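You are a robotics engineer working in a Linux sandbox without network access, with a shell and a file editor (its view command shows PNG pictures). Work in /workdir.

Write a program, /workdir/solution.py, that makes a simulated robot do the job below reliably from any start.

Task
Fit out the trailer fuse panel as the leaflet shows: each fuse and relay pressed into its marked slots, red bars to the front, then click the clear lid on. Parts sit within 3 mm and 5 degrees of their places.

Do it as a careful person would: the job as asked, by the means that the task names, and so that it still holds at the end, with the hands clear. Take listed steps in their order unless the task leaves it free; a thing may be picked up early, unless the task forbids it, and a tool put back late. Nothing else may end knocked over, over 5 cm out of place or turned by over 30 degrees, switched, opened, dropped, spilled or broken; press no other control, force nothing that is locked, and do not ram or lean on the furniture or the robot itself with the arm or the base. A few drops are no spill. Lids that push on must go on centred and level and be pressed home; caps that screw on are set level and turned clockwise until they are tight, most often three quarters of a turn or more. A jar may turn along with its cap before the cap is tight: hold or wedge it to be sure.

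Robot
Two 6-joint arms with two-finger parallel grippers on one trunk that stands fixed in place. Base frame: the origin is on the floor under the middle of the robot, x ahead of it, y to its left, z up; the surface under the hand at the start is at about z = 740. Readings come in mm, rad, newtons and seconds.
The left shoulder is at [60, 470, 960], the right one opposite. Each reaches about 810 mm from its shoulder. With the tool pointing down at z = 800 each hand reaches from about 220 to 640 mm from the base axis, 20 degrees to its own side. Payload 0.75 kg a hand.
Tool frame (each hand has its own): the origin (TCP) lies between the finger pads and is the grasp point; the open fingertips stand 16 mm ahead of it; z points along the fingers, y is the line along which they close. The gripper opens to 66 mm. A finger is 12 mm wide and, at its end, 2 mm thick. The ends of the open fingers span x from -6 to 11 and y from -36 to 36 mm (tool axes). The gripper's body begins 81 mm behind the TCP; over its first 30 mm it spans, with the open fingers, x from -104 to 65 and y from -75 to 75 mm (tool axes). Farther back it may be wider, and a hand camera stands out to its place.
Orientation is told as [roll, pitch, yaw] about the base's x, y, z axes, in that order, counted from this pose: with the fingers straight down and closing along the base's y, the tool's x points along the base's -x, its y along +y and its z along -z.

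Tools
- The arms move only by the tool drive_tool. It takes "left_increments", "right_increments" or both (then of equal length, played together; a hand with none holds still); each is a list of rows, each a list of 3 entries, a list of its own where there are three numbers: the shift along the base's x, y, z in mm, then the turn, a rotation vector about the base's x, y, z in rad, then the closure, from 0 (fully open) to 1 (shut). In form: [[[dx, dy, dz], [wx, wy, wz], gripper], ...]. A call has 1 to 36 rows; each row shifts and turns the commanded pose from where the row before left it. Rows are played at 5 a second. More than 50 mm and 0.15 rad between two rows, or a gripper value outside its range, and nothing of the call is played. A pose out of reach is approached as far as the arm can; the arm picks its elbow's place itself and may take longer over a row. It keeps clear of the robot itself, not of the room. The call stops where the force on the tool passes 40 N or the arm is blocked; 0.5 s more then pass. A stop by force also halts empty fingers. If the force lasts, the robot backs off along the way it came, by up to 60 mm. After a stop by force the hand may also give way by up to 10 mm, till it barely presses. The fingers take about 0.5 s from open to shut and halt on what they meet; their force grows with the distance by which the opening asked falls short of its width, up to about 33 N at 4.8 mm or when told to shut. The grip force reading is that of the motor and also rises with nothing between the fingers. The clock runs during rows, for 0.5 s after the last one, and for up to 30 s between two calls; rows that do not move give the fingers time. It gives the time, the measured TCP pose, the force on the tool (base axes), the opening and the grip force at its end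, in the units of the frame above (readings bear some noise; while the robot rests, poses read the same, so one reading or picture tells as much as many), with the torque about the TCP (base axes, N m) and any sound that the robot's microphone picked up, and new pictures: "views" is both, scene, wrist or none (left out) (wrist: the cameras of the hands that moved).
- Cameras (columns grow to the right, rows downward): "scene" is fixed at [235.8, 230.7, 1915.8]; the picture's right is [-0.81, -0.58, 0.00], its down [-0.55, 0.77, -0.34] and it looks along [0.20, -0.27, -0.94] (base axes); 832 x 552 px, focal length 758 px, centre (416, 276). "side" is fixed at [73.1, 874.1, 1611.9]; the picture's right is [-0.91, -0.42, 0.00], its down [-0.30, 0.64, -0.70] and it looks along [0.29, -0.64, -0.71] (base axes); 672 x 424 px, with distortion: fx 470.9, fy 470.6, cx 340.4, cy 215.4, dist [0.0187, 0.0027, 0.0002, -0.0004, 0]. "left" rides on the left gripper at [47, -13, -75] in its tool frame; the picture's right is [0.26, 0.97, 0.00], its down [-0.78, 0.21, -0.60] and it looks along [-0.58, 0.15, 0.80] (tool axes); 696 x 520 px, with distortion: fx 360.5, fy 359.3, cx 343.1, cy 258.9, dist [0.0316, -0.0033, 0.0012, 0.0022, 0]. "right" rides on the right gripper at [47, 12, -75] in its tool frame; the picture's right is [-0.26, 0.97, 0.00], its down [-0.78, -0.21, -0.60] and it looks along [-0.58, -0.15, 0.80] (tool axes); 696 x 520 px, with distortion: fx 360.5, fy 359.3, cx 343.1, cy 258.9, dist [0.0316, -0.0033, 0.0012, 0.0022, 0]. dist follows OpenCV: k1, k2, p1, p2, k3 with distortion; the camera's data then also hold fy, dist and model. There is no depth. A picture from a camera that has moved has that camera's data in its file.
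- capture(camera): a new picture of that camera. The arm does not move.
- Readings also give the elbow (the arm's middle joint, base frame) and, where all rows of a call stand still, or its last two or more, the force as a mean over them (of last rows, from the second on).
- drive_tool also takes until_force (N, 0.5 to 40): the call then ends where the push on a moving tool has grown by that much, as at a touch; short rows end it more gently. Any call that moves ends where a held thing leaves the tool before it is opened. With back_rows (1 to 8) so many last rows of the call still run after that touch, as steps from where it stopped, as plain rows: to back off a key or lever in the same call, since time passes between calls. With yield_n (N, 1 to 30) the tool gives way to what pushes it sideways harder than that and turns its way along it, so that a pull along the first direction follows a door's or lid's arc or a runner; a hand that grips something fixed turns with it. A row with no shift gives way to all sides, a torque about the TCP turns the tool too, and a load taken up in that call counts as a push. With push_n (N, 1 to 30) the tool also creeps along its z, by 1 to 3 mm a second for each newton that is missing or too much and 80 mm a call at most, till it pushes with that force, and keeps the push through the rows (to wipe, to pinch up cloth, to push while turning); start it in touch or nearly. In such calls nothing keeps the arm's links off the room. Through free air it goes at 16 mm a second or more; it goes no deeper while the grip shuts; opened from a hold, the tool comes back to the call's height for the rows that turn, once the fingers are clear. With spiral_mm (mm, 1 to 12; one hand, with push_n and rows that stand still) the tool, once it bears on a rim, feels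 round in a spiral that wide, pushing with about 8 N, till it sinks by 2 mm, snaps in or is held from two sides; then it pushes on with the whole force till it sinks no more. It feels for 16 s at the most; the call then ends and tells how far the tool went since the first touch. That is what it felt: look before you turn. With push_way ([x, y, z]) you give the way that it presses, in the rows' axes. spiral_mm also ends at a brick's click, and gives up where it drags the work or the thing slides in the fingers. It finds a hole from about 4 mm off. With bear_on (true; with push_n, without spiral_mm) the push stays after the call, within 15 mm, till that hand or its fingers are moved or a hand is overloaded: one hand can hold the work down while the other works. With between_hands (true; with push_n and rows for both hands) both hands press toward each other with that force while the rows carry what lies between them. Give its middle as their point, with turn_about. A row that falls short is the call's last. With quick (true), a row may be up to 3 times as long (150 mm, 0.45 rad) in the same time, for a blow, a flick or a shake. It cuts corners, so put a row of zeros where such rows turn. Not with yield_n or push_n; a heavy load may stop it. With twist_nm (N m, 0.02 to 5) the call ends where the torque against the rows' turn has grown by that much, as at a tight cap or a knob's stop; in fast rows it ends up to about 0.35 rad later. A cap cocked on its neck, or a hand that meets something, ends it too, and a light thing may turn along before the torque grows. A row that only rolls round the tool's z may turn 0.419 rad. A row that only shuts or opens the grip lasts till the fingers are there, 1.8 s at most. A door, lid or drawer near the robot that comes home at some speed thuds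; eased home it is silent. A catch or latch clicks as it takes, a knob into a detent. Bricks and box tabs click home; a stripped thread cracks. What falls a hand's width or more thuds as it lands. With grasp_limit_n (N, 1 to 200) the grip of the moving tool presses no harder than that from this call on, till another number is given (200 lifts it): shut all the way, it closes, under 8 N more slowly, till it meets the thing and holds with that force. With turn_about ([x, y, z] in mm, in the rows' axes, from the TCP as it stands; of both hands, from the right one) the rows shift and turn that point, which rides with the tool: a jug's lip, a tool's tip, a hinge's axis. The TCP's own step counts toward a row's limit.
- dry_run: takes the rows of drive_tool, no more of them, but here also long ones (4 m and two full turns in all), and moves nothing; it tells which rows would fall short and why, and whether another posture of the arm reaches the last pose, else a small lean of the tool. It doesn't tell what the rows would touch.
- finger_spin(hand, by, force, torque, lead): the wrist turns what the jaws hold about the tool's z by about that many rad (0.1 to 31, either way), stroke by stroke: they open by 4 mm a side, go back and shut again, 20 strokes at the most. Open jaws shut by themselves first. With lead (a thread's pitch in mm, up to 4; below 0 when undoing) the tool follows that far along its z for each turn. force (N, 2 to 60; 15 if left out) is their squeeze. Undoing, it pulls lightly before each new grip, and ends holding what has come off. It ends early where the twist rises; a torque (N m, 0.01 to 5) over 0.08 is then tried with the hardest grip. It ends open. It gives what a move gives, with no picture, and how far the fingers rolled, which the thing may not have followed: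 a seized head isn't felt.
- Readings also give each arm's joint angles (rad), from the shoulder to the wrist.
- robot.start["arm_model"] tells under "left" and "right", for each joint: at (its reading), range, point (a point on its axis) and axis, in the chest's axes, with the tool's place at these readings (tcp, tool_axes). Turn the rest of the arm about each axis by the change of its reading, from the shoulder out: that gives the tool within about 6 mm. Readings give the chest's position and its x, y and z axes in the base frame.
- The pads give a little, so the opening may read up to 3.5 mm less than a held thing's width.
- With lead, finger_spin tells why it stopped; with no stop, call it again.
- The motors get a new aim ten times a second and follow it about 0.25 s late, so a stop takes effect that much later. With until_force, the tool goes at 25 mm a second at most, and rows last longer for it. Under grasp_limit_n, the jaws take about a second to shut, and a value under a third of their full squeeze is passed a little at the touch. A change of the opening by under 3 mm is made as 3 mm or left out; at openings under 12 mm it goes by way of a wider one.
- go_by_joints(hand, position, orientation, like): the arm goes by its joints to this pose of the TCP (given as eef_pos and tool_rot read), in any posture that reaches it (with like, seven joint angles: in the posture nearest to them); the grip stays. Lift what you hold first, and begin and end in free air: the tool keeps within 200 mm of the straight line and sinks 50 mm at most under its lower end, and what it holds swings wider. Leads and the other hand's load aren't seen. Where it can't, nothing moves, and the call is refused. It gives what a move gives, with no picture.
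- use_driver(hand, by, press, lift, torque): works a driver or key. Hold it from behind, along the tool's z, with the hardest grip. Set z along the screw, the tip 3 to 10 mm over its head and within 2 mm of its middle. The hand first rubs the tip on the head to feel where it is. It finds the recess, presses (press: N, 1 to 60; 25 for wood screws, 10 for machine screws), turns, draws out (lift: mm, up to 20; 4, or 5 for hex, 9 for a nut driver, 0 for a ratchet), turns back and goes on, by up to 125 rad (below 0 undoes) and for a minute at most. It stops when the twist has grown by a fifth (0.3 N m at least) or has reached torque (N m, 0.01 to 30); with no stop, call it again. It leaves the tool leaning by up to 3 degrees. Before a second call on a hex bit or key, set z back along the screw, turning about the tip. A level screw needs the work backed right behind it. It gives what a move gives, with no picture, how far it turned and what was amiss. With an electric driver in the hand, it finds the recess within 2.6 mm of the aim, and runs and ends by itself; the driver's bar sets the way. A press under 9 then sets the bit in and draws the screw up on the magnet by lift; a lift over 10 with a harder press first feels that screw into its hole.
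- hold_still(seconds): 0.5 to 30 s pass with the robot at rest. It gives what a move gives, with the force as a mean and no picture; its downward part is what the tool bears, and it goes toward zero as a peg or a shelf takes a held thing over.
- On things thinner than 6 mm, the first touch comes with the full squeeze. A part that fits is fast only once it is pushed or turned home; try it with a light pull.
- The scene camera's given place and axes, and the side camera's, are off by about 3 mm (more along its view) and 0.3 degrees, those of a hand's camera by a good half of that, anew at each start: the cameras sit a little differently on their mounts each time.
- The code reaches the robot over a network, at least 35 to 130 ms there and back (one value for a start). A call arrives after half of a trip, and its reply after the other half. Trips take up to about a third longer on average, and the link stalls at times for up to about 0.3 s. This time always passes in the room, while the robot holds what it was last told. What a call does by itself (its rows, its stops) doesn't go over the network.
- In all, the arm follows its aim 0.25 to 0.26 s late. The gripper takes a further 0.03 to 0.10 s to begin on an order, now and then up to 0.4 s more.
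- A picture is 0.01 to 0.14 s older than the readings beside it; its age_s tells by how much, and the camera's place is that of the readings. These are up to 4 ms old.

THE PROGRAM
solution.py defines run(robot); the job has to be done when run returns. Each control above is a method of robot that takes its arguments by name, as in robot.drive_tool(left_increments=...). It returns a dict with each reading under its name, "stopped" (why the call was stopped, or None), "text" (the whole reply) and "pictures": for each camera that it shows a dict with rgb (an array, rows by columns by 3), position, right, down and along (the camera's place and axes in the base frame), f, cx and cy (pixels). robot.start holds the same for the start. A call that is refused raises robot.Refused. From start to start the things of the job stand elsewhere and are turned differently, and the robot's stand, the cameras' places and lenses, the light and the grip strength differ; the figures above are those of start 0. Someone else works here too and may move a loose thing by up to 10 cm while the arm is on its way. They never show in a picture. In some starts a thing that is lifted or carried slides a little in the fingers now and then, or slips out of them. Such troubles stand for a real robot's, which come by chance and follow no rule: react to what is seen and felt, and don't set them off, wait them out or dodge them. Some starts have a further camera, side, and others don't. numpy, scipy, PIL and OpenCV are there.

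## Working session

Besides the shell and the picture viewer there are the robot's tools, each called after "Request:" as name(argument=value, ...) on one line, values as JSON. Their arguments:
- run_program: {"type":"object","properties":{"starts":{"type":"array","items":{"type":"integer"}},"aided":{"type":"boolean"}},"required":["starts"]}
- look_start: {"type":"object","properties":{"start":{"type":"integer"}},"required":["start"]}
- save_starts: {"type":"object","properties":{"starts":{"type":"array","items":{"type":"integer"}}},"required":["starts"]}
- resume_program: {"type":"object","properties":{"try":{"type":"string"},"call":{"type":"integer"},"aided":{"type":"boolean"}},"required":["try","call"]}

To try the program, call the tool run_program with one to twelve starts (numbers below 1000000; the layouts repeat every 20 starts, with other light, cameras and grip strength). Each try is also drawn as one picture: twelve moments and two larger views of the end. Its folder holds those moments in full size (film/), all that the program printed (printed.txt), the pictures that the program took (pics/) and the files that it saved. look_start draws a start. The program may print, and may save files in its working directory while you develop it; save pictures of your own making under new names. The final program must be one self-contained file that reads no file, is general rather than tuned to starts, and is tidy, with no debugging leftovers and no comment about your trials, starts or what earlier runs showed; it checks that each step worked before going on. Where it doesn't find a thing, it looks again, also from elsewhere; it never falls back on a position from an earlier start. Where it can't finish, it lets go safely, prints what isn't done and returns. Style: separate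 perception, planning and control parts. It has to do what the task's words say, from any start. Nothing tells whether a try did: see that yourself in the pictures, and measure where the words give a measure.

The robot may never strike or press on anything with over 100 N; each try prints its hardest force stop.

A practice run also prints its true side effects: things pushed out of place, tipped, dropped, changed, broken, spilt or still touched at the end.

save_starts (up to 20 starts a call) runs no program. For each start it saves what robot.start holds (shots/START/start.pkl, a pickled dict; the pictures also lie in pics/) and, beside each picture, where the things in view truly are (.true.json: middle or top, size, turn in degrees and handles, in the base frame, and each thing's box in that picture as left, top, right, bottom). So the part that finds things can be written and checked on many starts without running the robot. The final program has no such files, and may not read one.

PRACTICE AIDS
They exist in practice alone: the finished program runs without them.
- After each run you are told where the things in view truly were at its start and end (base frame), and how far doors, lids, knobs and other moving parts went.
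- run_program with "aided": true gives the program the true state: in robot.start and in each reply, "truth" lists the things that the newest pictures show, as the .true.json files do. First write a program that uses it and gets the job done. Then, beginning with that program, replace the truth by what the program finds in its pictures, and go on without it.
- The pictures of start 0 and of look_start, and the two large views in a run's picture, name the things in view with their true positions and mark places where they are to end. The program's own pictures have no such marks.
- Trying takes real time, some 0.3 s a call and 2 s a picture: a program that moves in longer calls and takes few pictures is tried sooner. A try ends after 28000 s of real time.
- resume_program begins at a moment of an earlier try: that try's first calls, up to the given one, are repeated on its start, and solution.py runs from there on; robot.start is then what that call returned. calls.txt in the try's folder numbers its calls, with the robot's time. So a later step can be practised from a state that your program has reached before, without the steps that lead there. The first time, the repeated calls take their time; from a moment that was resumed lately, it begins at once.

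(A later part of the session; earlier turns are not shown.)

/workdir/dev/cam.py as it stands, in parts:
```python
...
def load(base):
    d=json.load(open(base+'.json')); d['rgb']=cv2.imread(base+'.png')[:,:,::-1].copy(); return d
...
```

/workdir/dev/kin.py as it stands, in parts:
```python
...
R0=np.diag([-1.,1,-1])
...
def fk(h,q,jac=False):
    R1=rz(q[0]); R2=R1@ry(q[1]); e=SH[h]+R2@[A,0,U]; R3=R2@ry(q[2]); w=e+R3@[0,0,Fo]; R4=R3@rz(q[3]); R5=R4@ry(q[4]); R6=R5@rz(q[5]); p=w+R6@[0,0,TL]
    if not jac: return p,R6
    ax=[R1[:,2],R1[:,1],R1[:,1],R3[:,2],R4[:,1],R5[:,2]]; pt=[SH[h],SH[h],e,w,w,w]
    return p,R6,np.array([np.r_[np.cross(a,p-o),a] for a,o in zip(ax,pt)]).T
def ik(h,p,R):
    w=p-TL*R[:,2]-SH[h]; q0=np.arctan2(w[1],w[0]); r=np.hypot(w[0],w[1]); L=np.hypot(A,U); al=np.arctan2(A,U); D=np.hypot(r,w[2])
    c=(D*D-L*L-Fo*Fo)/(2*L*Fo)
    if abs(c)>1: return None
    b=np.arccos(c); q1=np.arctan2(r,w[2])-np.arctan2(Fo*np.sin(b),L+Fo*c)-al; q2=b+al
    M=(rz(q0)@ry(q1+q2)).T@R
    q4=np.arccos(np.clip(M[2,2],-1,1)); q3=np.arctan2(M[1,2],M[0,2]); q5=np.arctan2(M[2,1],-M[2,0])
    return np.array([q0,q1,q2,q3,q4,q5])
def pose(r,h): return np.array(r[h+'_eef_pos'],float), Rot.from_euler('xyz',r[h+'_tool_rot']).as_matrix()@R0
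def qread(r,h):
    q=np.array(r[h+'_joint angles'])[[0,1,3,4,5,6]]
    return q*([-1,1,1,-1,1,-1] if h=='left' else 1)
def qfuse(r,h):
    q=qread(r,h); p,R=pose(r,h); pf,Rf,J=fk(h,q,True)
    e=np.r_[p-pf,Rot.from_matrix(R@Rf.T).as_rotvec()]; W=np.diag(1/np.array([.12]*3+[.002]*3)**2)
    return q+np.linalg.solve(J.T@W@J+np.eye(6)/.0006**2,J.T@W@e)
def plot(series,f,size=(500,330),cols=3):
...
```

View /workdir/view/a.png

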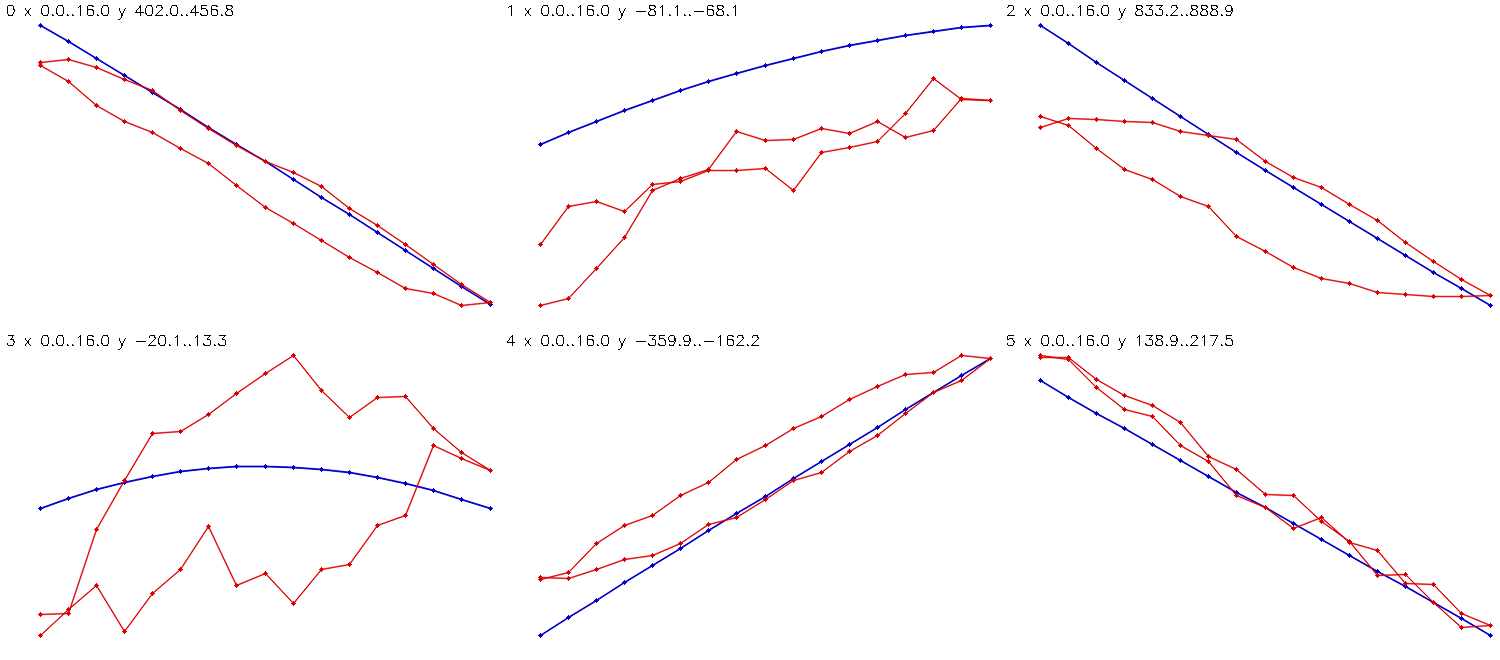

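```bash
cd /workdir; ls; ls runs dev; cat solution.py; cat dev/kin.py; cat dev/cam.py
```

```text
dev
pics
runs
shots
solution.py
start0
view
dev:
M005.npy
__pycache__
cam.py
kin.py
m.py
mont.py
o5.pkl
panels.pkl
t1.py
t10.py
t2.py
t3.py
t4.py
t5.py
t6.py
t7.py
t8.py
t9.py
trk.py

runs:
002_start10
003_start3
004_start3
005_start3
import sys, pickle
sys.path.insert(0,'/workdir/dev')
from kin import *
def run(robot):
    log=[]
    cmd={h:pose(robot.start,h) for h in('left','right')}
    def path(h,poses,g,views,tag,**kw):
        rows=[]
        for p,R in poses:
            p0,Rc=cmd[h]; rows.append([list(p-p0),list(Rot.from_matrix(R@Rc.T).as_rotvec()),g]); cmd[h]=(p,R)
        r=robot.drive_tool(**{h+'_increments':rows},views=views,**kw)
        if r['stopped']: print(tag,r['stopped'])
        log.append((tag,h,cmd[h],dict(r))); return r
    def ori(yaw=0,pitch=0,roll=0): return Rot.from_euler('z',yaw,degrees=True).as_matrix()@Rot.from_euler('xy',[roll,pitch],degrees=True).as_matrix()@R0
    def go(h,p,R,g=0.,views='none',tag='go'):
        p=np.array(p,float); p0,Rc=cmd[h]; w=Rot.from_matrix(R@Rc.T).as_rotvec()
        n=int(max(1,np.ceil(np.linalg.norm(p-p0)/30),np.ceil(np.linalg.norm(w)/0.12)))
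        return path(h,[(p0+(p-p0)*k/n,Rot.from_rotvec(w*k/n).as_matrix()@Rc) for k in range(1,n+1)],g,views,tag)
    go('left',[461,60,1150],ori(-90,-90),views='scene',tag='prof')
    go('left',[461,60,1150],ori(-90,-90),g=1,views='scene',tag='prof')
    go('left',[461,60,1150],Rot.from_euler('y',90,degrees=True).as_matrix()@ori(-90,-90),views='scene',tag='prof')
    go('left',[461,60,1150],Rot.from_euler('y',90,degrees=True).as_matrix()@ori(-90,-90),g=1,views='scene',tag='prof')
    go('left',[350,300,1050],ori(-45,-20))
    h='right'
    go(h,[430,-70,860],ori(10,-15),views='wrist')
    q0=ik(h,*cmd[h]); s=np.array([3,4,3,8,3,4])*1e-3
    for i,k in enumerate([-4,-8]+list(range(-7,9))+list(range(7,-9,-1))):
        path(h,[fk(h,q0+k*s)],0.,'wrist' if i%2 else 'none','sweep')
    # decaying shake
    path(h,[fk(h,q0+a*s) for a in (0,6,6,0,-5,-5,4,4,-3,-3,2,2,-1,-1,0,0)],0.,'wrist','shake')
    for lean,x in ((-30,440),(0,437)):
        go(h,[x,-60,830],ori(0,lean),g=1,views='wrist',tag='pre')
        for z in list(range(800,750,-4)):
            r=path(h,[(np.array([x,-60.,z]),ori(0,lean))]*3,1.,'wrist' if z%8==0 else 'none','push')
            if r['stopped'] or np.linalg.norm(r[h+'_ft_force'])>27: break
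        go(h,[x,-60,830],ori(0,lean),g=1,views='wrist',tag='post')
    pickle.dump(log,open('log.pkl','wb'))
import numpy as np
from scipy.spatial.transform import Rotation as Rot
R0=np.diag([-1.,1,-1])
SH={'left':np.array([60,470,960.]),'right':np.array([60,-470,960.])}
A,U,Fo,TL=59.55,300.,300.,199.75
def rz(a): c,s=np.cos(a),np.sin(a); return np.array([[c,-s,0],[s,c,0],[0,0,1.]])
def ry(a): c,s=np.cos(a),np.sin(a); return np.array([[c,0,s],[0,1,0],[-s,0,c]])
def fk(h,q,jac=False):
    R1=rz(q[0]); R2=R1@ry(q[1]); e=SH[h]+R2@[A,0,U]; R3=R2@ry(q[2]); w=e+R3@[0,0,Fo]; R4=R3@rz(q[3]); R5=R4@ry(q[4]); R6=R5@rz(q[5]); p=w+R6@[0,0,TL]
    if not jac: return p,R6
    ax=[R1[:,2],R1[:,1],R1[:,1],R3[:,2],R4[:,1],R5[:,2]]; pt=[SH[h],SH[h],e,w,w,w]
    return p,R6,np.array([np.r_[np.cross(a,p-o),a] for a,o in zip(ax,pt)]).T
def ik(h,p,R):
    w=p-TL*R[:,2]-SH[h]; q0=np.arctan2(w[1],w[0]); r=np.hypot(w[0],w[1]); L=np.hypot(A,U); al=np.arctan2(A,U); D=np.hypot(r,w[2])
    c=(D*D-L*L-Fo*Fo)/(2*L*Fo)
    if abs(c)>1: return None
    b=np.arccos(c); q1=np.arctan2(r,w[2])-np.arctan2(Fo*np.sin(b),L+Fo*c)-al; q2=b+al
    M=(rz(q0)@ry(q1+q2)).T@R
    q4=np.arccos(np.clip(M[2,2],-1,1)); q3=np.arctan2(M[1,2],M[0,2]); q5=np.arctan2(M[2,1],-M[2,0])
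    return np.array([q0,q1,q2,q3,q4,q5])
def pose(r,h): return np.array(r[h+'_eef_pos'],float), Rot.from_euler('xyz',r[h+'_tool_rot']).as_matrix()@R0
def qread(r,h):
    q=np.array(r[h+'_joint angles'])[[0,1,3,4,5,6]]
    return q*([-1,1,1,-1,1,-1] if h=='left' else 1)
def qfuse(r,h):
    q=qread(r,h); p,R=pose(r,h); pf,Rf,J=fk(h,q,True)
    e=np.r_[p-pf,Rot.from_matrix(R@Rf.T).as_rotvec()]; W=np.diag(1/np.array([.12]*3+[.002]*3)**2)
    return q+np.linalg.solve(J.T@W@J+np.eye(6)/.0006**2,J.T@W@e)
def plot(series,f,size=(500,330),cols=3):
    import cv2
    ims=[]
    for name,curves in series:
        im=np.full((size[1],size[0],3),255,np.uint8); X=np.concatenate([c[0] for c in curves]); Y=np.concatenate([c[1] for c in curves])
        for k,(x,y) in enumerate(curves):
            P=np.c_[40+(np.array(x)-X.min())/max(np.ptp(X),1e-9)*(size[0]-50),size[1]-25-(np.array(y)-Y.min())/max(np.ptp(Y),1e-9)*(size[1]-50)].astype(np.int32)
            c=[(200,0,0),(0,0,220),(0,150,0),(0,150,200)][k%4]; cv2.polylines(im,[P],False,c,1,cv2.LINE_AA)
            for p in P: cv2.circle(im,tuple(p.tolist()),2,c,-1)
        cv2.putText(im,f'{name} x {X.min():.1f}..{X.max():.1f} y {Y.min():.1f}..{Y.max():.1f}',(5,15),0,.5,(0,0,0),1); ims.append(im)
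    from m import mont
    mont(ims,f,cols)
import json, cv2, numpy as np, pickle
from scipy.spatial.transform import Rotation as Rot
def load(base):
    d=json.load(open(base+'.json')); d['rgb']=cv2.imread(base+'.png')[:,:,::-1].copy(); return d
def KD(d):
    K=np.array([[d['f'],0,d['cx']],[0,d.get('fy',d['f']),d['cy']],[0,0,1.]]); return K,np.array(d.get('dist',[0,0,0,0,0]),float)
def Twc(d):
    R=np.array([d['right'],d['down'],d['along']]).T; u,_,v=np.linalg.svd(R); T=np.eye(4); T[:3,:3]=u@v; T[:3,3]=d['position']; return T
def proj(d,Tco,P):
    P=np.asarray(P,float); c=P@Tco[:3,:3].T+Tco[:3,3]; x=c[...,0]/c[...,2]; y=c[...,1]/c[...,2]
    K,D=KD(d); r2=x*x+y*y; g=1+D[0]*r2+D[1]*r2*r2
    xd=x*g+2*D[2]*x*y+D[3]*(r2+2*x*x); yd=y*g+D[2]*(r2+2*y*y)+2*D[3]*x*y
    return np.stack([K[0,0]*xd+K[0,2],K[1,1]*yd+K[1,2]],-1)
def back(d,Toc,uv,z):
    K,D=KD(d); n=cv2.undistortPoints(np.array(uv,float).reshape(-1,1,2),K,D).reshape(-1,2)
    r=np.c_[n,np.ones(len(n))]@Toc[:3,:3].T; t=(z-Toc[2,3])/r[:,2]; return Toc[:3,3]+r*t[:,None]
def ortho(d,Tco,xr,yr,z,s):
    xs=np.arange(xr[0],xr[1]+1e-6,1/s); ys=np.arange(yr[1],yr[0]-1e-6,-1/s); X,Y=np.meshgrid(xs,ys)
    uv=proj(d,Tco,np.stack([X,Y,np.full_like(X,z)],-1)).astype(np.float32)
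    return cv2.remap(d['rgb'],uv[...,0],uv[...,1],cv2.INTER_CUBIC)
def T(yaw,p):
    M=np.eye(4); M[:3,:3]=Rot.from_euler('z',yaw,degrees=True).as_matrix(); M[:3,3]=p; return M
def grid(im,xr,yr,s,step=10):
    im=im.copy(); o=im.copy()
    for x in np.arange(np.ceil(xr[0]/step)*step,xr[1]+1e-6,step):
        u=int(round((x-xr[0])*s)); cv2.line(o,(u,0),(u,im.shape[0]),(0,255,255),1); cv2.putText(im,f'{x:g}',(u+2,12),0,.4,(255,0,255),1)
    for y in np.arange(np.ceil(yr[0]/step)*step,yr[1]+1e-6,step):
        v=int(round((yr[1]-y)*s)); cv2.line(o,(0,v),(im.shape[1],v),(0,255,255),1); cv2.putText(im,f'{y:g}',(2,v-2),0,.4,(255,0,255),1)
    return cv2.addWeighted(im,.75,o,.25,0)
def save(f,im): cv2.imwrite('/workdir/view/'+f,im[:,:,::-1])
```

```bash
cd /workdir; cat dev/trk.py; cat dev/m.py; cat dev/t2.py
```

```text
import numpy as np, cv2
from scipy.spatial.transform import Rotation as Rot
def frame(R=np.eye(3),p=(0,0,0)):
    T=np.eye(4); T[:3,:3]=R; T[:3,3]=p; return T
def inv(T): return frame(T[:3,:3].T,-T[:3,:3].T@T[:3,3])
def app(T,P): return np.asarray(P,float)@T[:3,:3].T+T[:3,3]
def expm(x): return frame(Rot.from_rotvec(x[3:]).as_matrix(),x[:3])
def logm(T): return np.r_[T[:3,3],Rot.from_matrix(T[:3,:3]).as_rotvec()]
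class View:
    def __init__(s,d):
        s.rgb=d['rgb']; s.img=d['rgb'].astype(np.float32); s.f=np.array([d['f'],d.get('fy',d['f'])]); s.c=np.array([d['cx'],d['cy']]); s.k=np.array(d.get('dist',np.zeros(5)),float)
        u,_,v=np.linalg.svd(np.array([d['right'],d['down'],d['along']]).T); s.pose=frame(u@v,d['position'])
    def project(s,P):
        z=np.maximum(P[...,2],1.); x,y=P[...,0]/z,P[...,1]/z; r2=np.minimum(x*x+y*y,4); k=s.k; g=1+r2*(k[0]+r2*k[1])
        return np.stack([x*g+2*k[2]*x*y+k[3]*(r2+2*x*x),y*g+k[2]*(r2+2*y*y)+2*k[3]*x*y],-1)*s.f+s.c
    def sample(s,uv,img=None):
        sh=uv.shape[:-1]; m=uv.reshape(sh[0],-1,2).astype(np.float32)
        return cv2.remap(s.img if img is None else img,m,None,cv2.INTER_LINEAR,borderMode=cv2.BORDER_REPLICATE).reshape(*sh,3)
class Edges:
    def __init__(s): s.rows=[]
    def line(s,a,b,across,faces,steps=((0,None),),gap=2.5,trim=1.,tag=0):
        a,b=np.array(a,float),np.array(b,float); L=np.linalg.norm(b-a); t=(b-a)/L; n=max(1,int(round((L-2*trim)/gap)))
        pos=np.zeros(4); col=np.zeros((4,3))
        for i,(p,c) in enumerate(steps):
            pos[i]=p
            if c is not None: col[i]=c
        for u in trim+(np.arange(n)+.5)/n*(L-2*trim): s.rows.append((a+t*u,t,np.array(across,float),np.array([faces[0],faces[-1]],float),pos,col,tag))
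    def rect(s,x,y,w,h,z,contrast,tag=0,trim=1.):
        for ax,sg in ((0,1),(0,-1),(1,1),(1,-1)):
            n=np.zeros(3); n[ax]=sg; t=np.zeros(3); t[1-ax]=1; m=np.array([x,y,z])+n*(w,h)[ax]/2; l=(h,w)[ax]/2
            s.line(m-t*l,m+t*l,-n,[(0,0,1)],((0,contrast),),tag=tag,trim=trim)
    def slot(s,x,y,w,h,tag=0):
        for ax in (0,1):
            n=np.eye(3)[ax]; t=np.eye(3)[1-ax]; m=np.array([x,y,0.]); l=(h,w)[ax]/2-1; d=(w,h)[ax]/2; W=np.ones(3)
            s.line(m-t*l,m+t*l,n,[(0,0,1)],((-d,W*.8),(1-d,-W),(d-1,W),(d,-W*.8)),trim=.3,tag=tag)
    def box(s,lo,hi,tag=0,skip=(),trim=1.5,gap=2.5):
        lo,hi=np.array(lo,float),np.array(hi,float)
        for ax in range(3):
            i,j=(ax+1)%3,(ax+2)%3
            for si in (-1,1):
                for sj in (-1,1):
                    a=lo.copy(); a[i]=(lo,hi)[si>0][i]; a[j]=(lo,hi)[sj>0][j]; b=a.copy(); b[ax]=hi[ax]
                    if ax<2 and ('bottom' in skip and a[2]==lo[2] or 'top' in skip and a[2]==hi[2]) or ax==2 and 'sides' in skip: continue
                    n1,n2=np.eye(3)[i]*si,np.eye(3)[j]*sj; s.line(a,b,-n1-n2,[n1,n2],trim=trim,tag=tag,gap=gap)
    def done(s):
        s.P,s.t,s.n,s.faces,s.pos,s.col,s.tag=[np.array(c) for c in zip(*s.rows)]; return s
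def measure(v,E,T,reach,keep=None):
    eye=inv(T)[:3,3]; ray=eye-E.P; ray/=np.linalg.norm(ray,axis=1)[:,None]
    C=app(T,E.P); uv=v.project(C); H,W=v.img.shape[:2]
    ok=(np.einsum('nij,nj->ni',E.faces,ray).max(1)>.08)&(C[:,2]>15)&(uv>6).all(1)&(uv<[W-7,H-7]).all(1)
    if keep is not None: ok&=keep
    i=np.flatnonzero(ok)
    if len(i)==0: return i,np.zeros((0,2)),np.zeros(0),np.zeros(0),np.zeros((0,2))
    uv=uv[i]; t=v.project(app(T,E.P[i]+.5*E.t[i]))-uv; tl=np.linalg.norm(t,axis=1)*2; t/=np.maximum(tl[:,None]/2,1e-6); n=t[:,::-1]*[1,-1]
    sc=np.einsum('ni,ni->n',v.project(app(T,E.P[i]+.5*E.n[i]))-uv,n)*2; n*=np.where(sc<0,-1,1)[:,None]; sc=np.abs(sc)
    sh=np.arange(-reach-1,reach+1.01,.5); resp=np.zeros((len(i),len(sh),3),np.float32); col=E.col[i]; known=np.abs(col[:,0]).sum(1)>0; multi=np.abs(col[:,1]).sum(1)>0
    sm=cv2.GaussianBlur(v.img,(0,0),.7)
    for k in range(4):
        m=np.arange(len(i)) if k==0 else np.flatnonzero(multi)
        if len(m)==0: break
        d=sh[None,:]+(E.pos[i[m],k]*sc[m])[:,None]; base=uv[m,None]+d[...,None]*n[m,None]; g=0
        for a in (-.6,0,.6):
            o=(t[m]*(a*np.minimum(tl[m],3))[:,None])[:,None]; g=g+v.sample(base+o+.75*n[m,None],sm)-v.sample(base+o-.75*n[m,None],sm)
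        resp[m]+=g/3*np.where(multi[m],col[m,k,0]/3.6,1)[:,None,None]
    mag=np.linalg.norm(resp,axis=2); u=col[:,0]/np.maximum(np.linalg.norm(col[:,0],axis=1),1e-6)[:,None]; pr=np.einsum('nsc,nc->ns',resp,u)
    S=np.where(known[:,None],np.maximum(pr,0)*(np.maximum(pr,0)/(mag+1e-3))**4,mag)
    peak=(S[:,1:-1]>=S[:,:-2])&(S[:,1:-1]>S[:,2:])&(S[:,1:-1]>6)
    sco=np.where(peak,np.sqrt(S[:,1:-1])*np.exp(-.5*(sh[1:-1]/(.7*reach))**2),0); j=sco.argmax(1)+1; r=np.arange(len(i))
    a,b,c=S[r,j-1],S[r,j],S[r,j+1]; off=sh[j]+.25*(a-c)/np.minimum(a-2*b+c,-1e-6)
    w=np.where(sco.max(1)>0,np.minimum(b/25,1),0); off=np.where(w>0,off,0)
    return i,n,off,w,uv
def fit(v,E,T0,sigma,reaches=(8,5,3,2,2),keep=None,start=None):
    T=(T0 if start is None else start).copy(); L=np.diag(1/np.asarray(sigma,float)**2)
    for reach in reaches:
        i,n,off,w,uv=measure(v,E,T,reach,keep); tgt=uv+n*off[:,None]; P=E.P[i]
        for it in range(4):
            u0=v.project(app(T,P)); r=np.einsum('ni,ni->n',tgt-u0,n)
            J=np.stack([np.einsum('ni,ni->n',v.project(app(T@expm(np.eye(6)[k]*e),P))-u0,n)/e for k,e in enumerate([.05]*3+[.001]*3)],1)
            s=max(.5,reach*.25); W=w/(1+(r/s)**2)**2/(2*s)**2
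            Hm=J.T@(J*W[:,None])+L; T=T@expm(np.linalg.solve(Hm,J.T@(W*r)-L@logm(inv(T0)@T)))
    return T,dict(i=i,r=r,w=w,uv=uv,tgt=tgt,n=n,cov=np.linalg.inv(Hm),good=(w>0)&(np.abs(r)<1))
def overlay(v,res,s=2,im=None):
    im=cv2.resize(v.rgb[:,:,::-1],None,fx=s,fy=s,interpolation=cv2.INTER_CUBIC) if im is None else im
    for p,g in zip(res['uv'],res['good']): cv2.circle(im,tuple(np.round(((p+.5)*s-.5)*16).astype(int).tolist()),18,(0,255,0) if g else (255,0,255),-1,cv2.LINE_AA,4)
    return im
TOP=np.array([60,60,62])
def panel(q=None):
    q=dict(fy=-20.7,fl=-35,rl=2,ry=23.7,fx=6.6,rx=8.7,rb=8.6,rf=7,**(q or {}))
    E=Edges()
    for k,(x,c) in enumerate(zip((-57,-19,19,57),((232,195,52),(68,168,94),(234,124,52),(214,58,58)))):
        E.rect(x,q['fl'],24,12,0,np.array(c)-TOP,tag=k)
        for m,sx in enumerate((-1,1)): E.slot(x+sx*q['fx'],q['fy'],11,3.9,tag=10+2*k+m)
    for k,(x,c) in enumerate(zip((-52,0,52),((140,140,150),(58,92,180),(220,215,212)))):
        E.rect(x,q['rl'],30,11,0,np.array(c)-TOP,tag=4+k)
        for m,(dx,dy,w,h) in enumerate(((-q['rx'],0,3.9,9.4),(q['rx'],0,3.9,9.4),(0,-q['rf'],3.9,9.4),(0,q['rb'],9.4,3.9))): E.slot(x+dx,q['ry']+dy,w,h,tag=20+4*k+m)
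    return E.done()
import sys, cv2, numpy as np, os
def mont(files,out,cols=2,scale=1.0,crop=None):
    ims=[]
    for f in files:
        im=cv2.imread(f) if isinstance(f,str) else f.copy()
        if crop: im=im[crop[1]:crop[3],crop[0]:crop[2]]
        if scale!=1: im=cv2.resize(im,None,fx=scale,fy=scale,interpolation=cv2.INTER_CUBIC if scale>1 else cv2.INTER_AREA)
        im=im.copy()
        if isinstance(f,str): cv2.putText(im,os.path.basename(f)[:-4],(5,18),0,.6,(255,0,255),2)
        ims.append(im)
    H=max(i.shape[0] for i in ims); W=max(i.shape[1] for i in ims)
    ims=[cv2.copyMakeBorder(i,0,H-i.shape[0],0,W-i.shape[1],cv2.BORDER_CONSTANT) for i in ims]
    while len(ims)%cols: ims.append(np.zeros_like(ims[0]))
    cv2.imwrite(out,np.vstack([np.hstack(ims[i:i+cols]) for i in range(0,len(ims),cols)]))
if __name__=='__main__':
    d,cols,scale=sys.argv[1],int(sys.argv[2]),float(sys.argv[3])
    crop=[int(v) for v in os.environ['CROP'].split(',')] if 'CROP' in os.environ else None
    mont([f'{d}/{n}.png' for n in sys.argv[4:]],os.environ.get('OUT','/workdir/view/a.png'),cols,scale,crop)
import sys; sys.path.insert(0,'/workdir/dev')
from cam import *
import time
LAB=[(-57,-35,24,12,(225,190,50)),(-19,-35,24,12,(70,165,95)),(19,-35,24,12,(225,120,50)),(57,-35,24,12,(205,60,60)),(-52,2,30,11,(130,130,140)),(0,2,30,11,(70,95,175)),(52,2,30,11,(180,175,170))]
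s=4; Tm=np.full((88*s,160*s,3),55,np.uint8)
for x,y,w,h,c in LAB: cv2.rectangle(Tm,(int((x-w/2+80)*s),int((44-y-h/2)*s)),(int((x+w/2+80)*s),int((44-y+h/2)*s)),c,-1)
def feat(im):
    im=im.astype(np.float32); return np.dstack([im[...,0]-im[...,1],(im[...,0]+im[...,1])/2-im[...,2],im.mean(2)*.5])
Tm=feat(cv2.resize(Tm,(80,44),interpolation=cv2.INTER_AREA))
out={}
for st in range(20):
    best=(-1,)
    for cam in ('scene','side','left','right'):
      d=load(f'shots/{st}/pics/000_{cam}')
      if cam!='scene' and best[0]>.7: continue
      for yaw in range(-116,-63,2):
        W=T(yaw,[430,-80,770]); im=feat(ortho(d,np.linalg.inv(Twc(d))@W,(-300,300),(-200,220),0,.5))
        r=cv2.matchTemplate(im,Tm,cv2.TM_CCOEFF_NORMED); _,m,_,l=cv2.minMaxLoc(r)
        if m>best[0]: best=(m,yaw,(W@[-300+(l[0]+39.5)*2,220-(l[1]+21.5)*2,0,1])[:2],cam)
    m,yaw,p,cam=best; out[st]=(p,yaw)
    t=json.load(open(f'shots/{st}/pics/000_scene.true.json'))['things']
    S={'L':np.array([60,470]),'R':np.array([60,-470])}
    W=T(yaw,[*p,770])
    def dd(q): return '%3.0f/%3.0f'%tuple(np.linalg.norm(np.array(q[:2])-S[k]) for k in 'LR')
    rel=[x['centre'] for x in t if 'plug-in' in x['name']]; fu=[x['centre'] for x in t if 'maxi' in x['name']]; lid=[x['centre'] for x in t if 'lid' in x['name']][0]
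    lf=[x for x in t if 'panel leaflet' in x['name']]
    print(st,'%.2f'%m,cam[:2],np.round(p),yaw,'| TURN',dd(W@[-52,24,0,1]),'TAIL',dd(W@[52,24,0,1]),'20',dd(W@[-57,-21,0,1]),'50',dd(W@[57,-21,0,1]),'| relfar',dd(rel[1]),'| f40',dd(fu[2]),'f30',dd(fu[1]),'lid',dd(lid), np.round((np.linalg.inv(W)@[*lf[0]['centre'],1])[:2]) if lf else '')
pickle.dump(out,open('dev/panels.pkl','wb'))
```

View /workdir/start0/pics/000_scene.png

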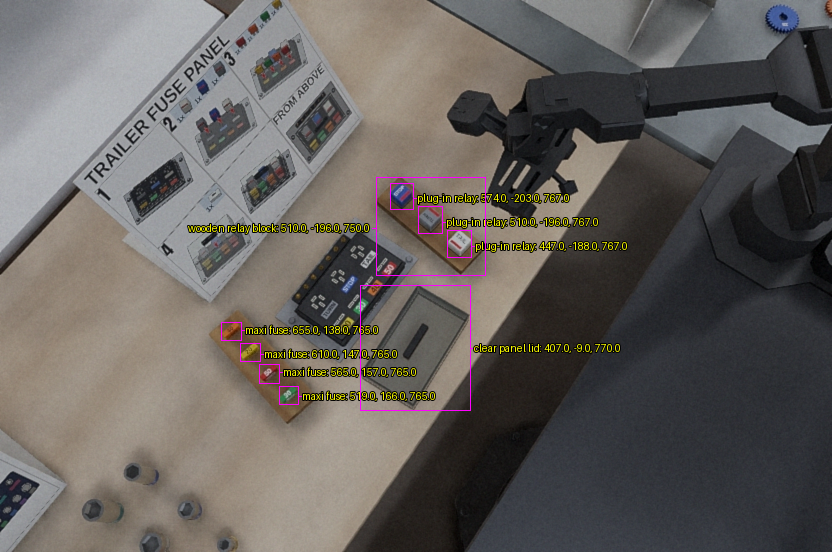

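```bash
cd /workdir; ls runs/003_start3/pics | grep png | tr '\n' ' '; python3 dev/m.py runs/003_start3/pics 3 0.9 006_right 012_right 019_right 021_right 025_right 059_left
```

```text
000_left.png 000_right.png 000_scene.png 000_side.png 003_right.png 005_right.png 006_right.png 007_right.png 008_right.png 010_right.png 011_right.png 012_right.png 013_right.png 015_right.png 016_right.png 016_scene.png 017_right.png 017_scene.png 018_right.png 018_scene.png 019_right.png 020_right.png 021_right.png 024_right.png 025_right.png 025_scene.png 026_right.png 057_left.png 059_left.png 060_left.png 060_scene.png 061_left.png 063_left.png 063_scene.png 064_left.png 
```

View /workdir/view/a.png

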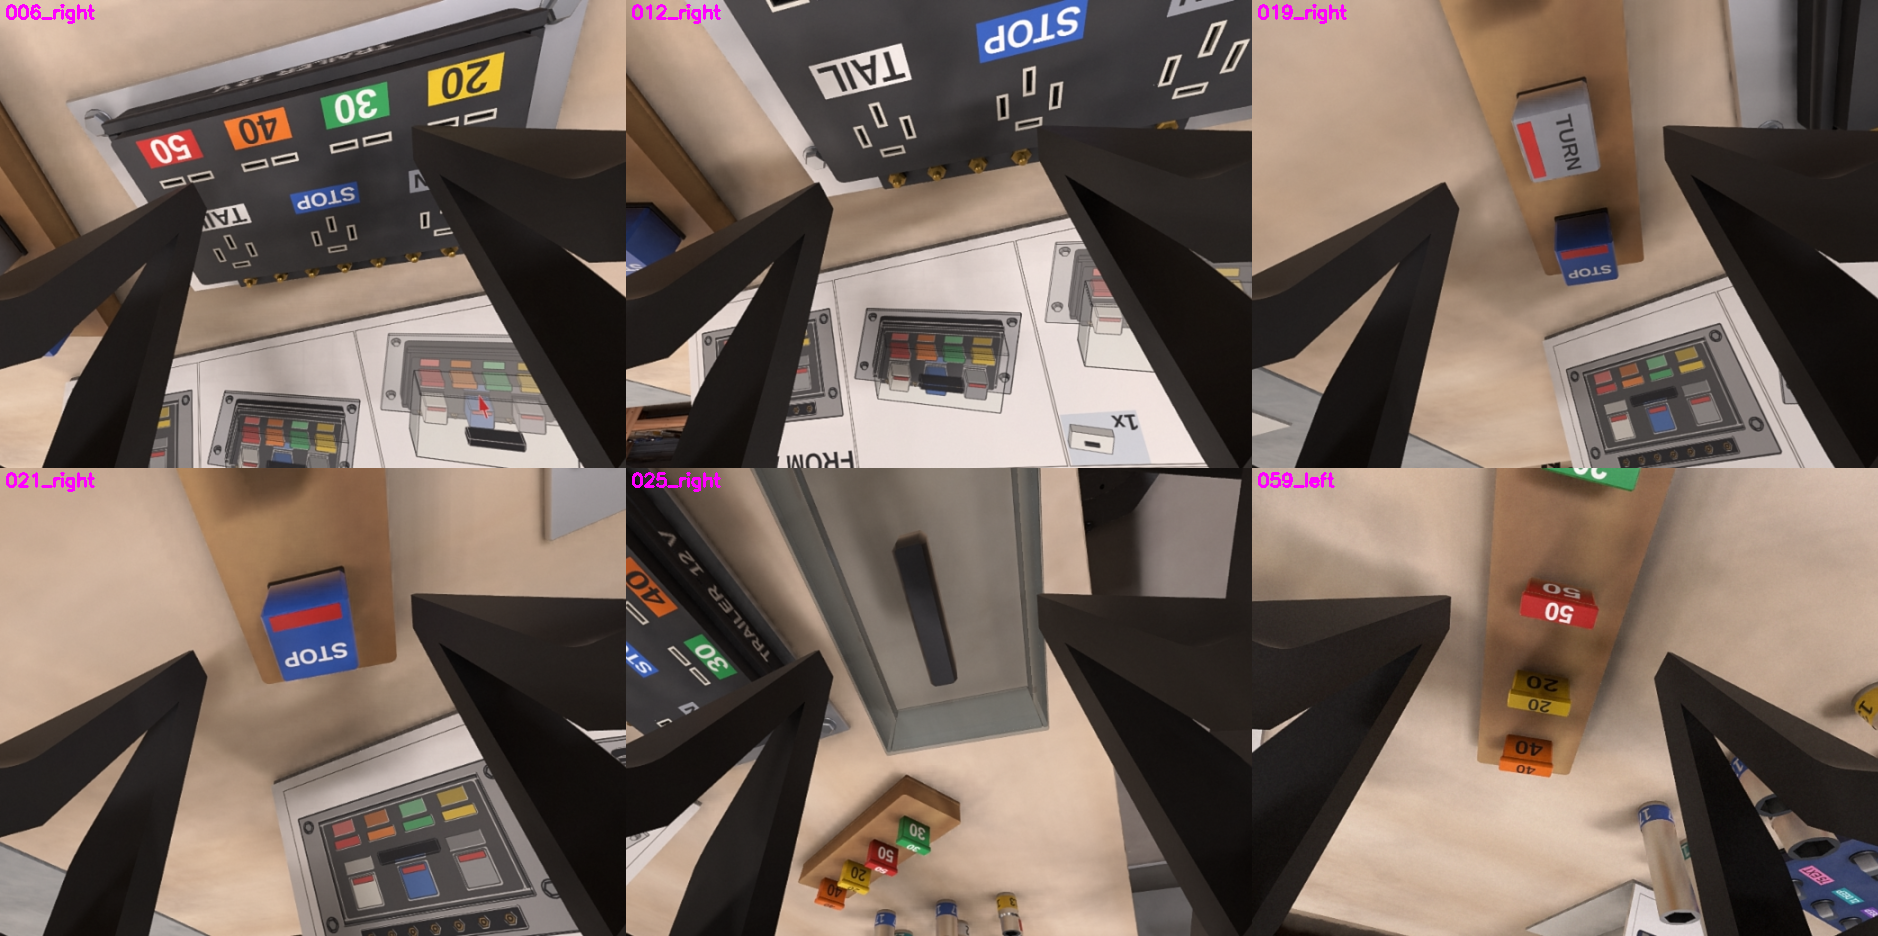

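```bash
cd /workdir; cat > solution.py <<'EOF'
import sys, pickle
sys.path.insert(0,'/workdir/dev')
from kin import *
def run(robot):
    log=[]
    cmd={h:pose(robot.start,h) for h in('left','right')}
    def path(h,poses,g,views,tag,**kw):
        rows=[]
        for p,R in poses:
            p0,Rc=cmd[h]; rows.append([list(p-p0),list(Rot.from_matrix(R@Rc.T).as_rotvec()),g]); cmd[h]=(p,R)
        r=robot.drive_tool(**{h+'_increments':rows},views=views,**kw)
        if r['stopped']: print(tag,r['stopped'])
        log.append((tag,h,cmd[h],dict(r))); return r
    def ori(yaw=0,pitch=0,roll=0): return Rot.from_euler('z',yaw,degrees=True).as_matrix()@Rot.from_euler('xy',[roll,pitch],degrees=True).as_matrix()@R0
    def go(h,p,R,g=0.,views='none',tag='go'):
        p=np.array(p,float); p0,Rc=cmd[h]; w=Rot.from_matrix(R@Rc.T).as_rotvec()
        n=int(max(1,np.ceil(np.linalg.norm(p-p0)/30),np.ceil(np.linalg.norm(w)/0.12)))
        return path(h,[(p0+(p-p0)*k/n,Rot.from_rotvec(w*k/n).as_matrix()@Rc) for k in range(1,n+1)],g,views,tag)
    h='right'
    go(h,[430,-70,860],ori(10,-15))
    q0=ik(h,*cmd[h])
    for j,s,n in ((0,.5e-3,24),(3,1.2e-3,24),(4,1e-3,20),(1,2e-3,22),(2,1.2e-3,22),(5,1.2e-3,20)):
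        q=q0.copy(); q[j]-=.03; path(h,[fk(h,q)],0.,'none','x')
        for k in list(range(0,n//2))+list(range(n//2,-n-1,-1)):
            q=q0.copy(); q[j]+=k*s
            path(h,[fk(h,q)],0.,'none','j%d'%j)
    print(log[-1][3]['text'])
    pickle.dump(log,open('log.pkl','wb'))
EOF
```

```text
(no output)
```

Request:
run_program(starts=[3], aided=true)

```text
start 3: the program ran to its end; ended at 219 s after 277 calls; force stops 0; side effects: none; picture: runs/006_start3/film.png
truly, at the start (base frame, mm): plug-in relay middle [440.0, -211.0, 767.0], turned -13.0 degrees; plug-in relay middle [503.0, -225.0, 767.0], turned -103.0 degrees; plug-in relay middle [378.0, -197.0, 767.0], turned 167.0 degrees; maxi fuse middle [466.0, 222.0, 765.0], turned -61.0 degrees; maxi fuse middle [385.0, 178.0, 765.0], turned -61.0 degrees; maxi fuse middle [507.0, 244.0, 765.0], turned -61.0 degrees; maxi fuse middle [426.0, 200.0, 765.0], turned -61.0 degrees; clear panel lid middle [297.0, 2.0, 770.0], turned -99.0 degrees; wooden fuse block middle [446.0, 211.0, 750.0], turned -61.0 degrees; banded short socket middle [360.0, 385.0, 759.0], turned -61.0 degrees; wooden relay block middle [440.0, -211.0, 750.0], turned -103.0 degrees; banded short socket middle [435.0, 380.0, 759.0], turned -77.0 degrees; banded deep socket middle [520.0, 380.0, 778.0], turned -109.0 degrees; banded short socket middle [370.0, 450.0, 759.0], turned -135.0 degrees; banded short socket middle [445.0, 445.0, 759.0], turned -93.0 degrees; fuse panel leaflet middle [682.0, -89.0, 873.0], turned -83.0 degrees
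truly, at the end (base frame, mm): plug-in relay middle [440.0, -211.0, 767.0], turned -13.0 degrees; plug-in relay middle [503.0, -225.0, 767.0], turned -103.0 degrees; plug-in relay middle [378.0, -197.0, 767.0], turned 167.0 degrees; maxi fuse middle [466.0, 222.0, 765.0], turned -61.0 degrees; maxi fuse middle [385.0, 178.0, 765.0], turned -61.0 degrees; maxi fuse middle [507.0, 244.0, 765.0], turned -61.0 degrees; maxi fuse middle [426.0, 200.0, 765.0], turned -61.0 degrees; clear panel lid middle [297.0, 2.0, 770.0], turned -99.0 degrees; wooden relay block middle [440.0, -211.0, 750.0], turned -103.0 degrees; fuse panel leaflet middle [682.0, -89.0, 873.0], turned -83.0 degrees; wooden fuse block middle [446.0, 211.0, 750.0], turned -61.0 degrees; banded short socket middle [360.0, 385.0, 759.0], turned -61.0 degrees; banded short socket middle [435.0, 380.0, 759.0], turned -77.0 degrees; banded deep socket middle [520.0, 380.0, 778.0], turned -109.0 degrees; banded short socket middle [370.0, 450.0, 759.0], turned -135.0 degrees; banded short socket middle [445.0, 445.0, 759.0], turned -93.0 degrees
t: 218.6
left_eef_pos: [333.1, 117.8, 1011.6]
left_tool_rot: [0.023, 0.017, -0.005]
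left_ft_force: [0.5, -0.9, 0.3]
left_torque: [0.02, -0.01, -0.01]
left_width: 65.9
left_gripper_force: 0.1
left_joint angles: [0.911, 0.323, 0.0, 1.295, 0.0, 1.552, 0.906]
left_elbow: [153.1, 349.9, 1226.1]
right_eef_pos: [426.4, -73.7, 854.7]
right_tool_rot: [-0.004, -0.245, 0.201]
right_ft_force: [-0.2, 0.3, -0.2]
right_torque: [-0.04, 0.03, -0.03]
right_width: 65.9
right_gripper_force: 0.1
right_joint angles: [0.881, 0.635, 0.0, 1.339, -0.187, 0.988, 0.77]
right_elbow: [204.1, -296.0, 1166.0]
right joints allow a turn about the tool's z of: [2.269, -3.84]
chest position: [0.0, 0.0, 959.8]
chest axes: [[1.0, 0.0, 0.0], [0.0, 1.0, 0.0], [0.0, 0.0, 1.0]]
```

```bash
cd /workdir; cat > dev/t11.py <<'EOF'
import sys; sys.path.insert(0,'/workdir/dev')
from kin import *
import pickle
log=pickle.load(open('runs/006_start3/log.pkl','rb'))
S=[]
for j in range(6):
    L=[l for l in log if l[0]=='j%d'%j]; qc=np.array([ik('right',*l[2]) for l in L])*1e3; qm=np.array([qfuse(l[3],'right') for l in L])*1e3; qr=np.array([qread(l[3],'right') for l in L])*1e3
    S.append(('j%d'%j,[(qc[:,j]-qc[0,j],qm[:,j]-qm[0,j]),(qc[:,j]-qc[0,j],qr[:,j]-qm[0,j])]))
    S.append(('others %d'%j,[(np.arange(len(L)),qm[:,k]-qm[0,k]) for k in range(6) if k!=j]))
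    print(j,np.round((qm-qc).mean(0),1))
plot(S,'view/a.png',cols=4,size=(480,330))
EOF
python3 dev/t11.py
```

```text
0 [ -3.2  -8.7  26.4  12.9 -11.4 -10.3]
1 [ -4.8   5.6  23.1  12.2 -15.8 -12.4]
2 [ -4.6  -5.6  28.   12.6 -17.2 -14.1]
3 [ -5.7  -7.4  25.7  13.3 -11.3 -10.8]
4 [ -5.2  -5.1  24.   10.  -14.2 -13.6]
5 [ -4.2  -3.7  24.2  14.3 -13.3 -11.2]
```

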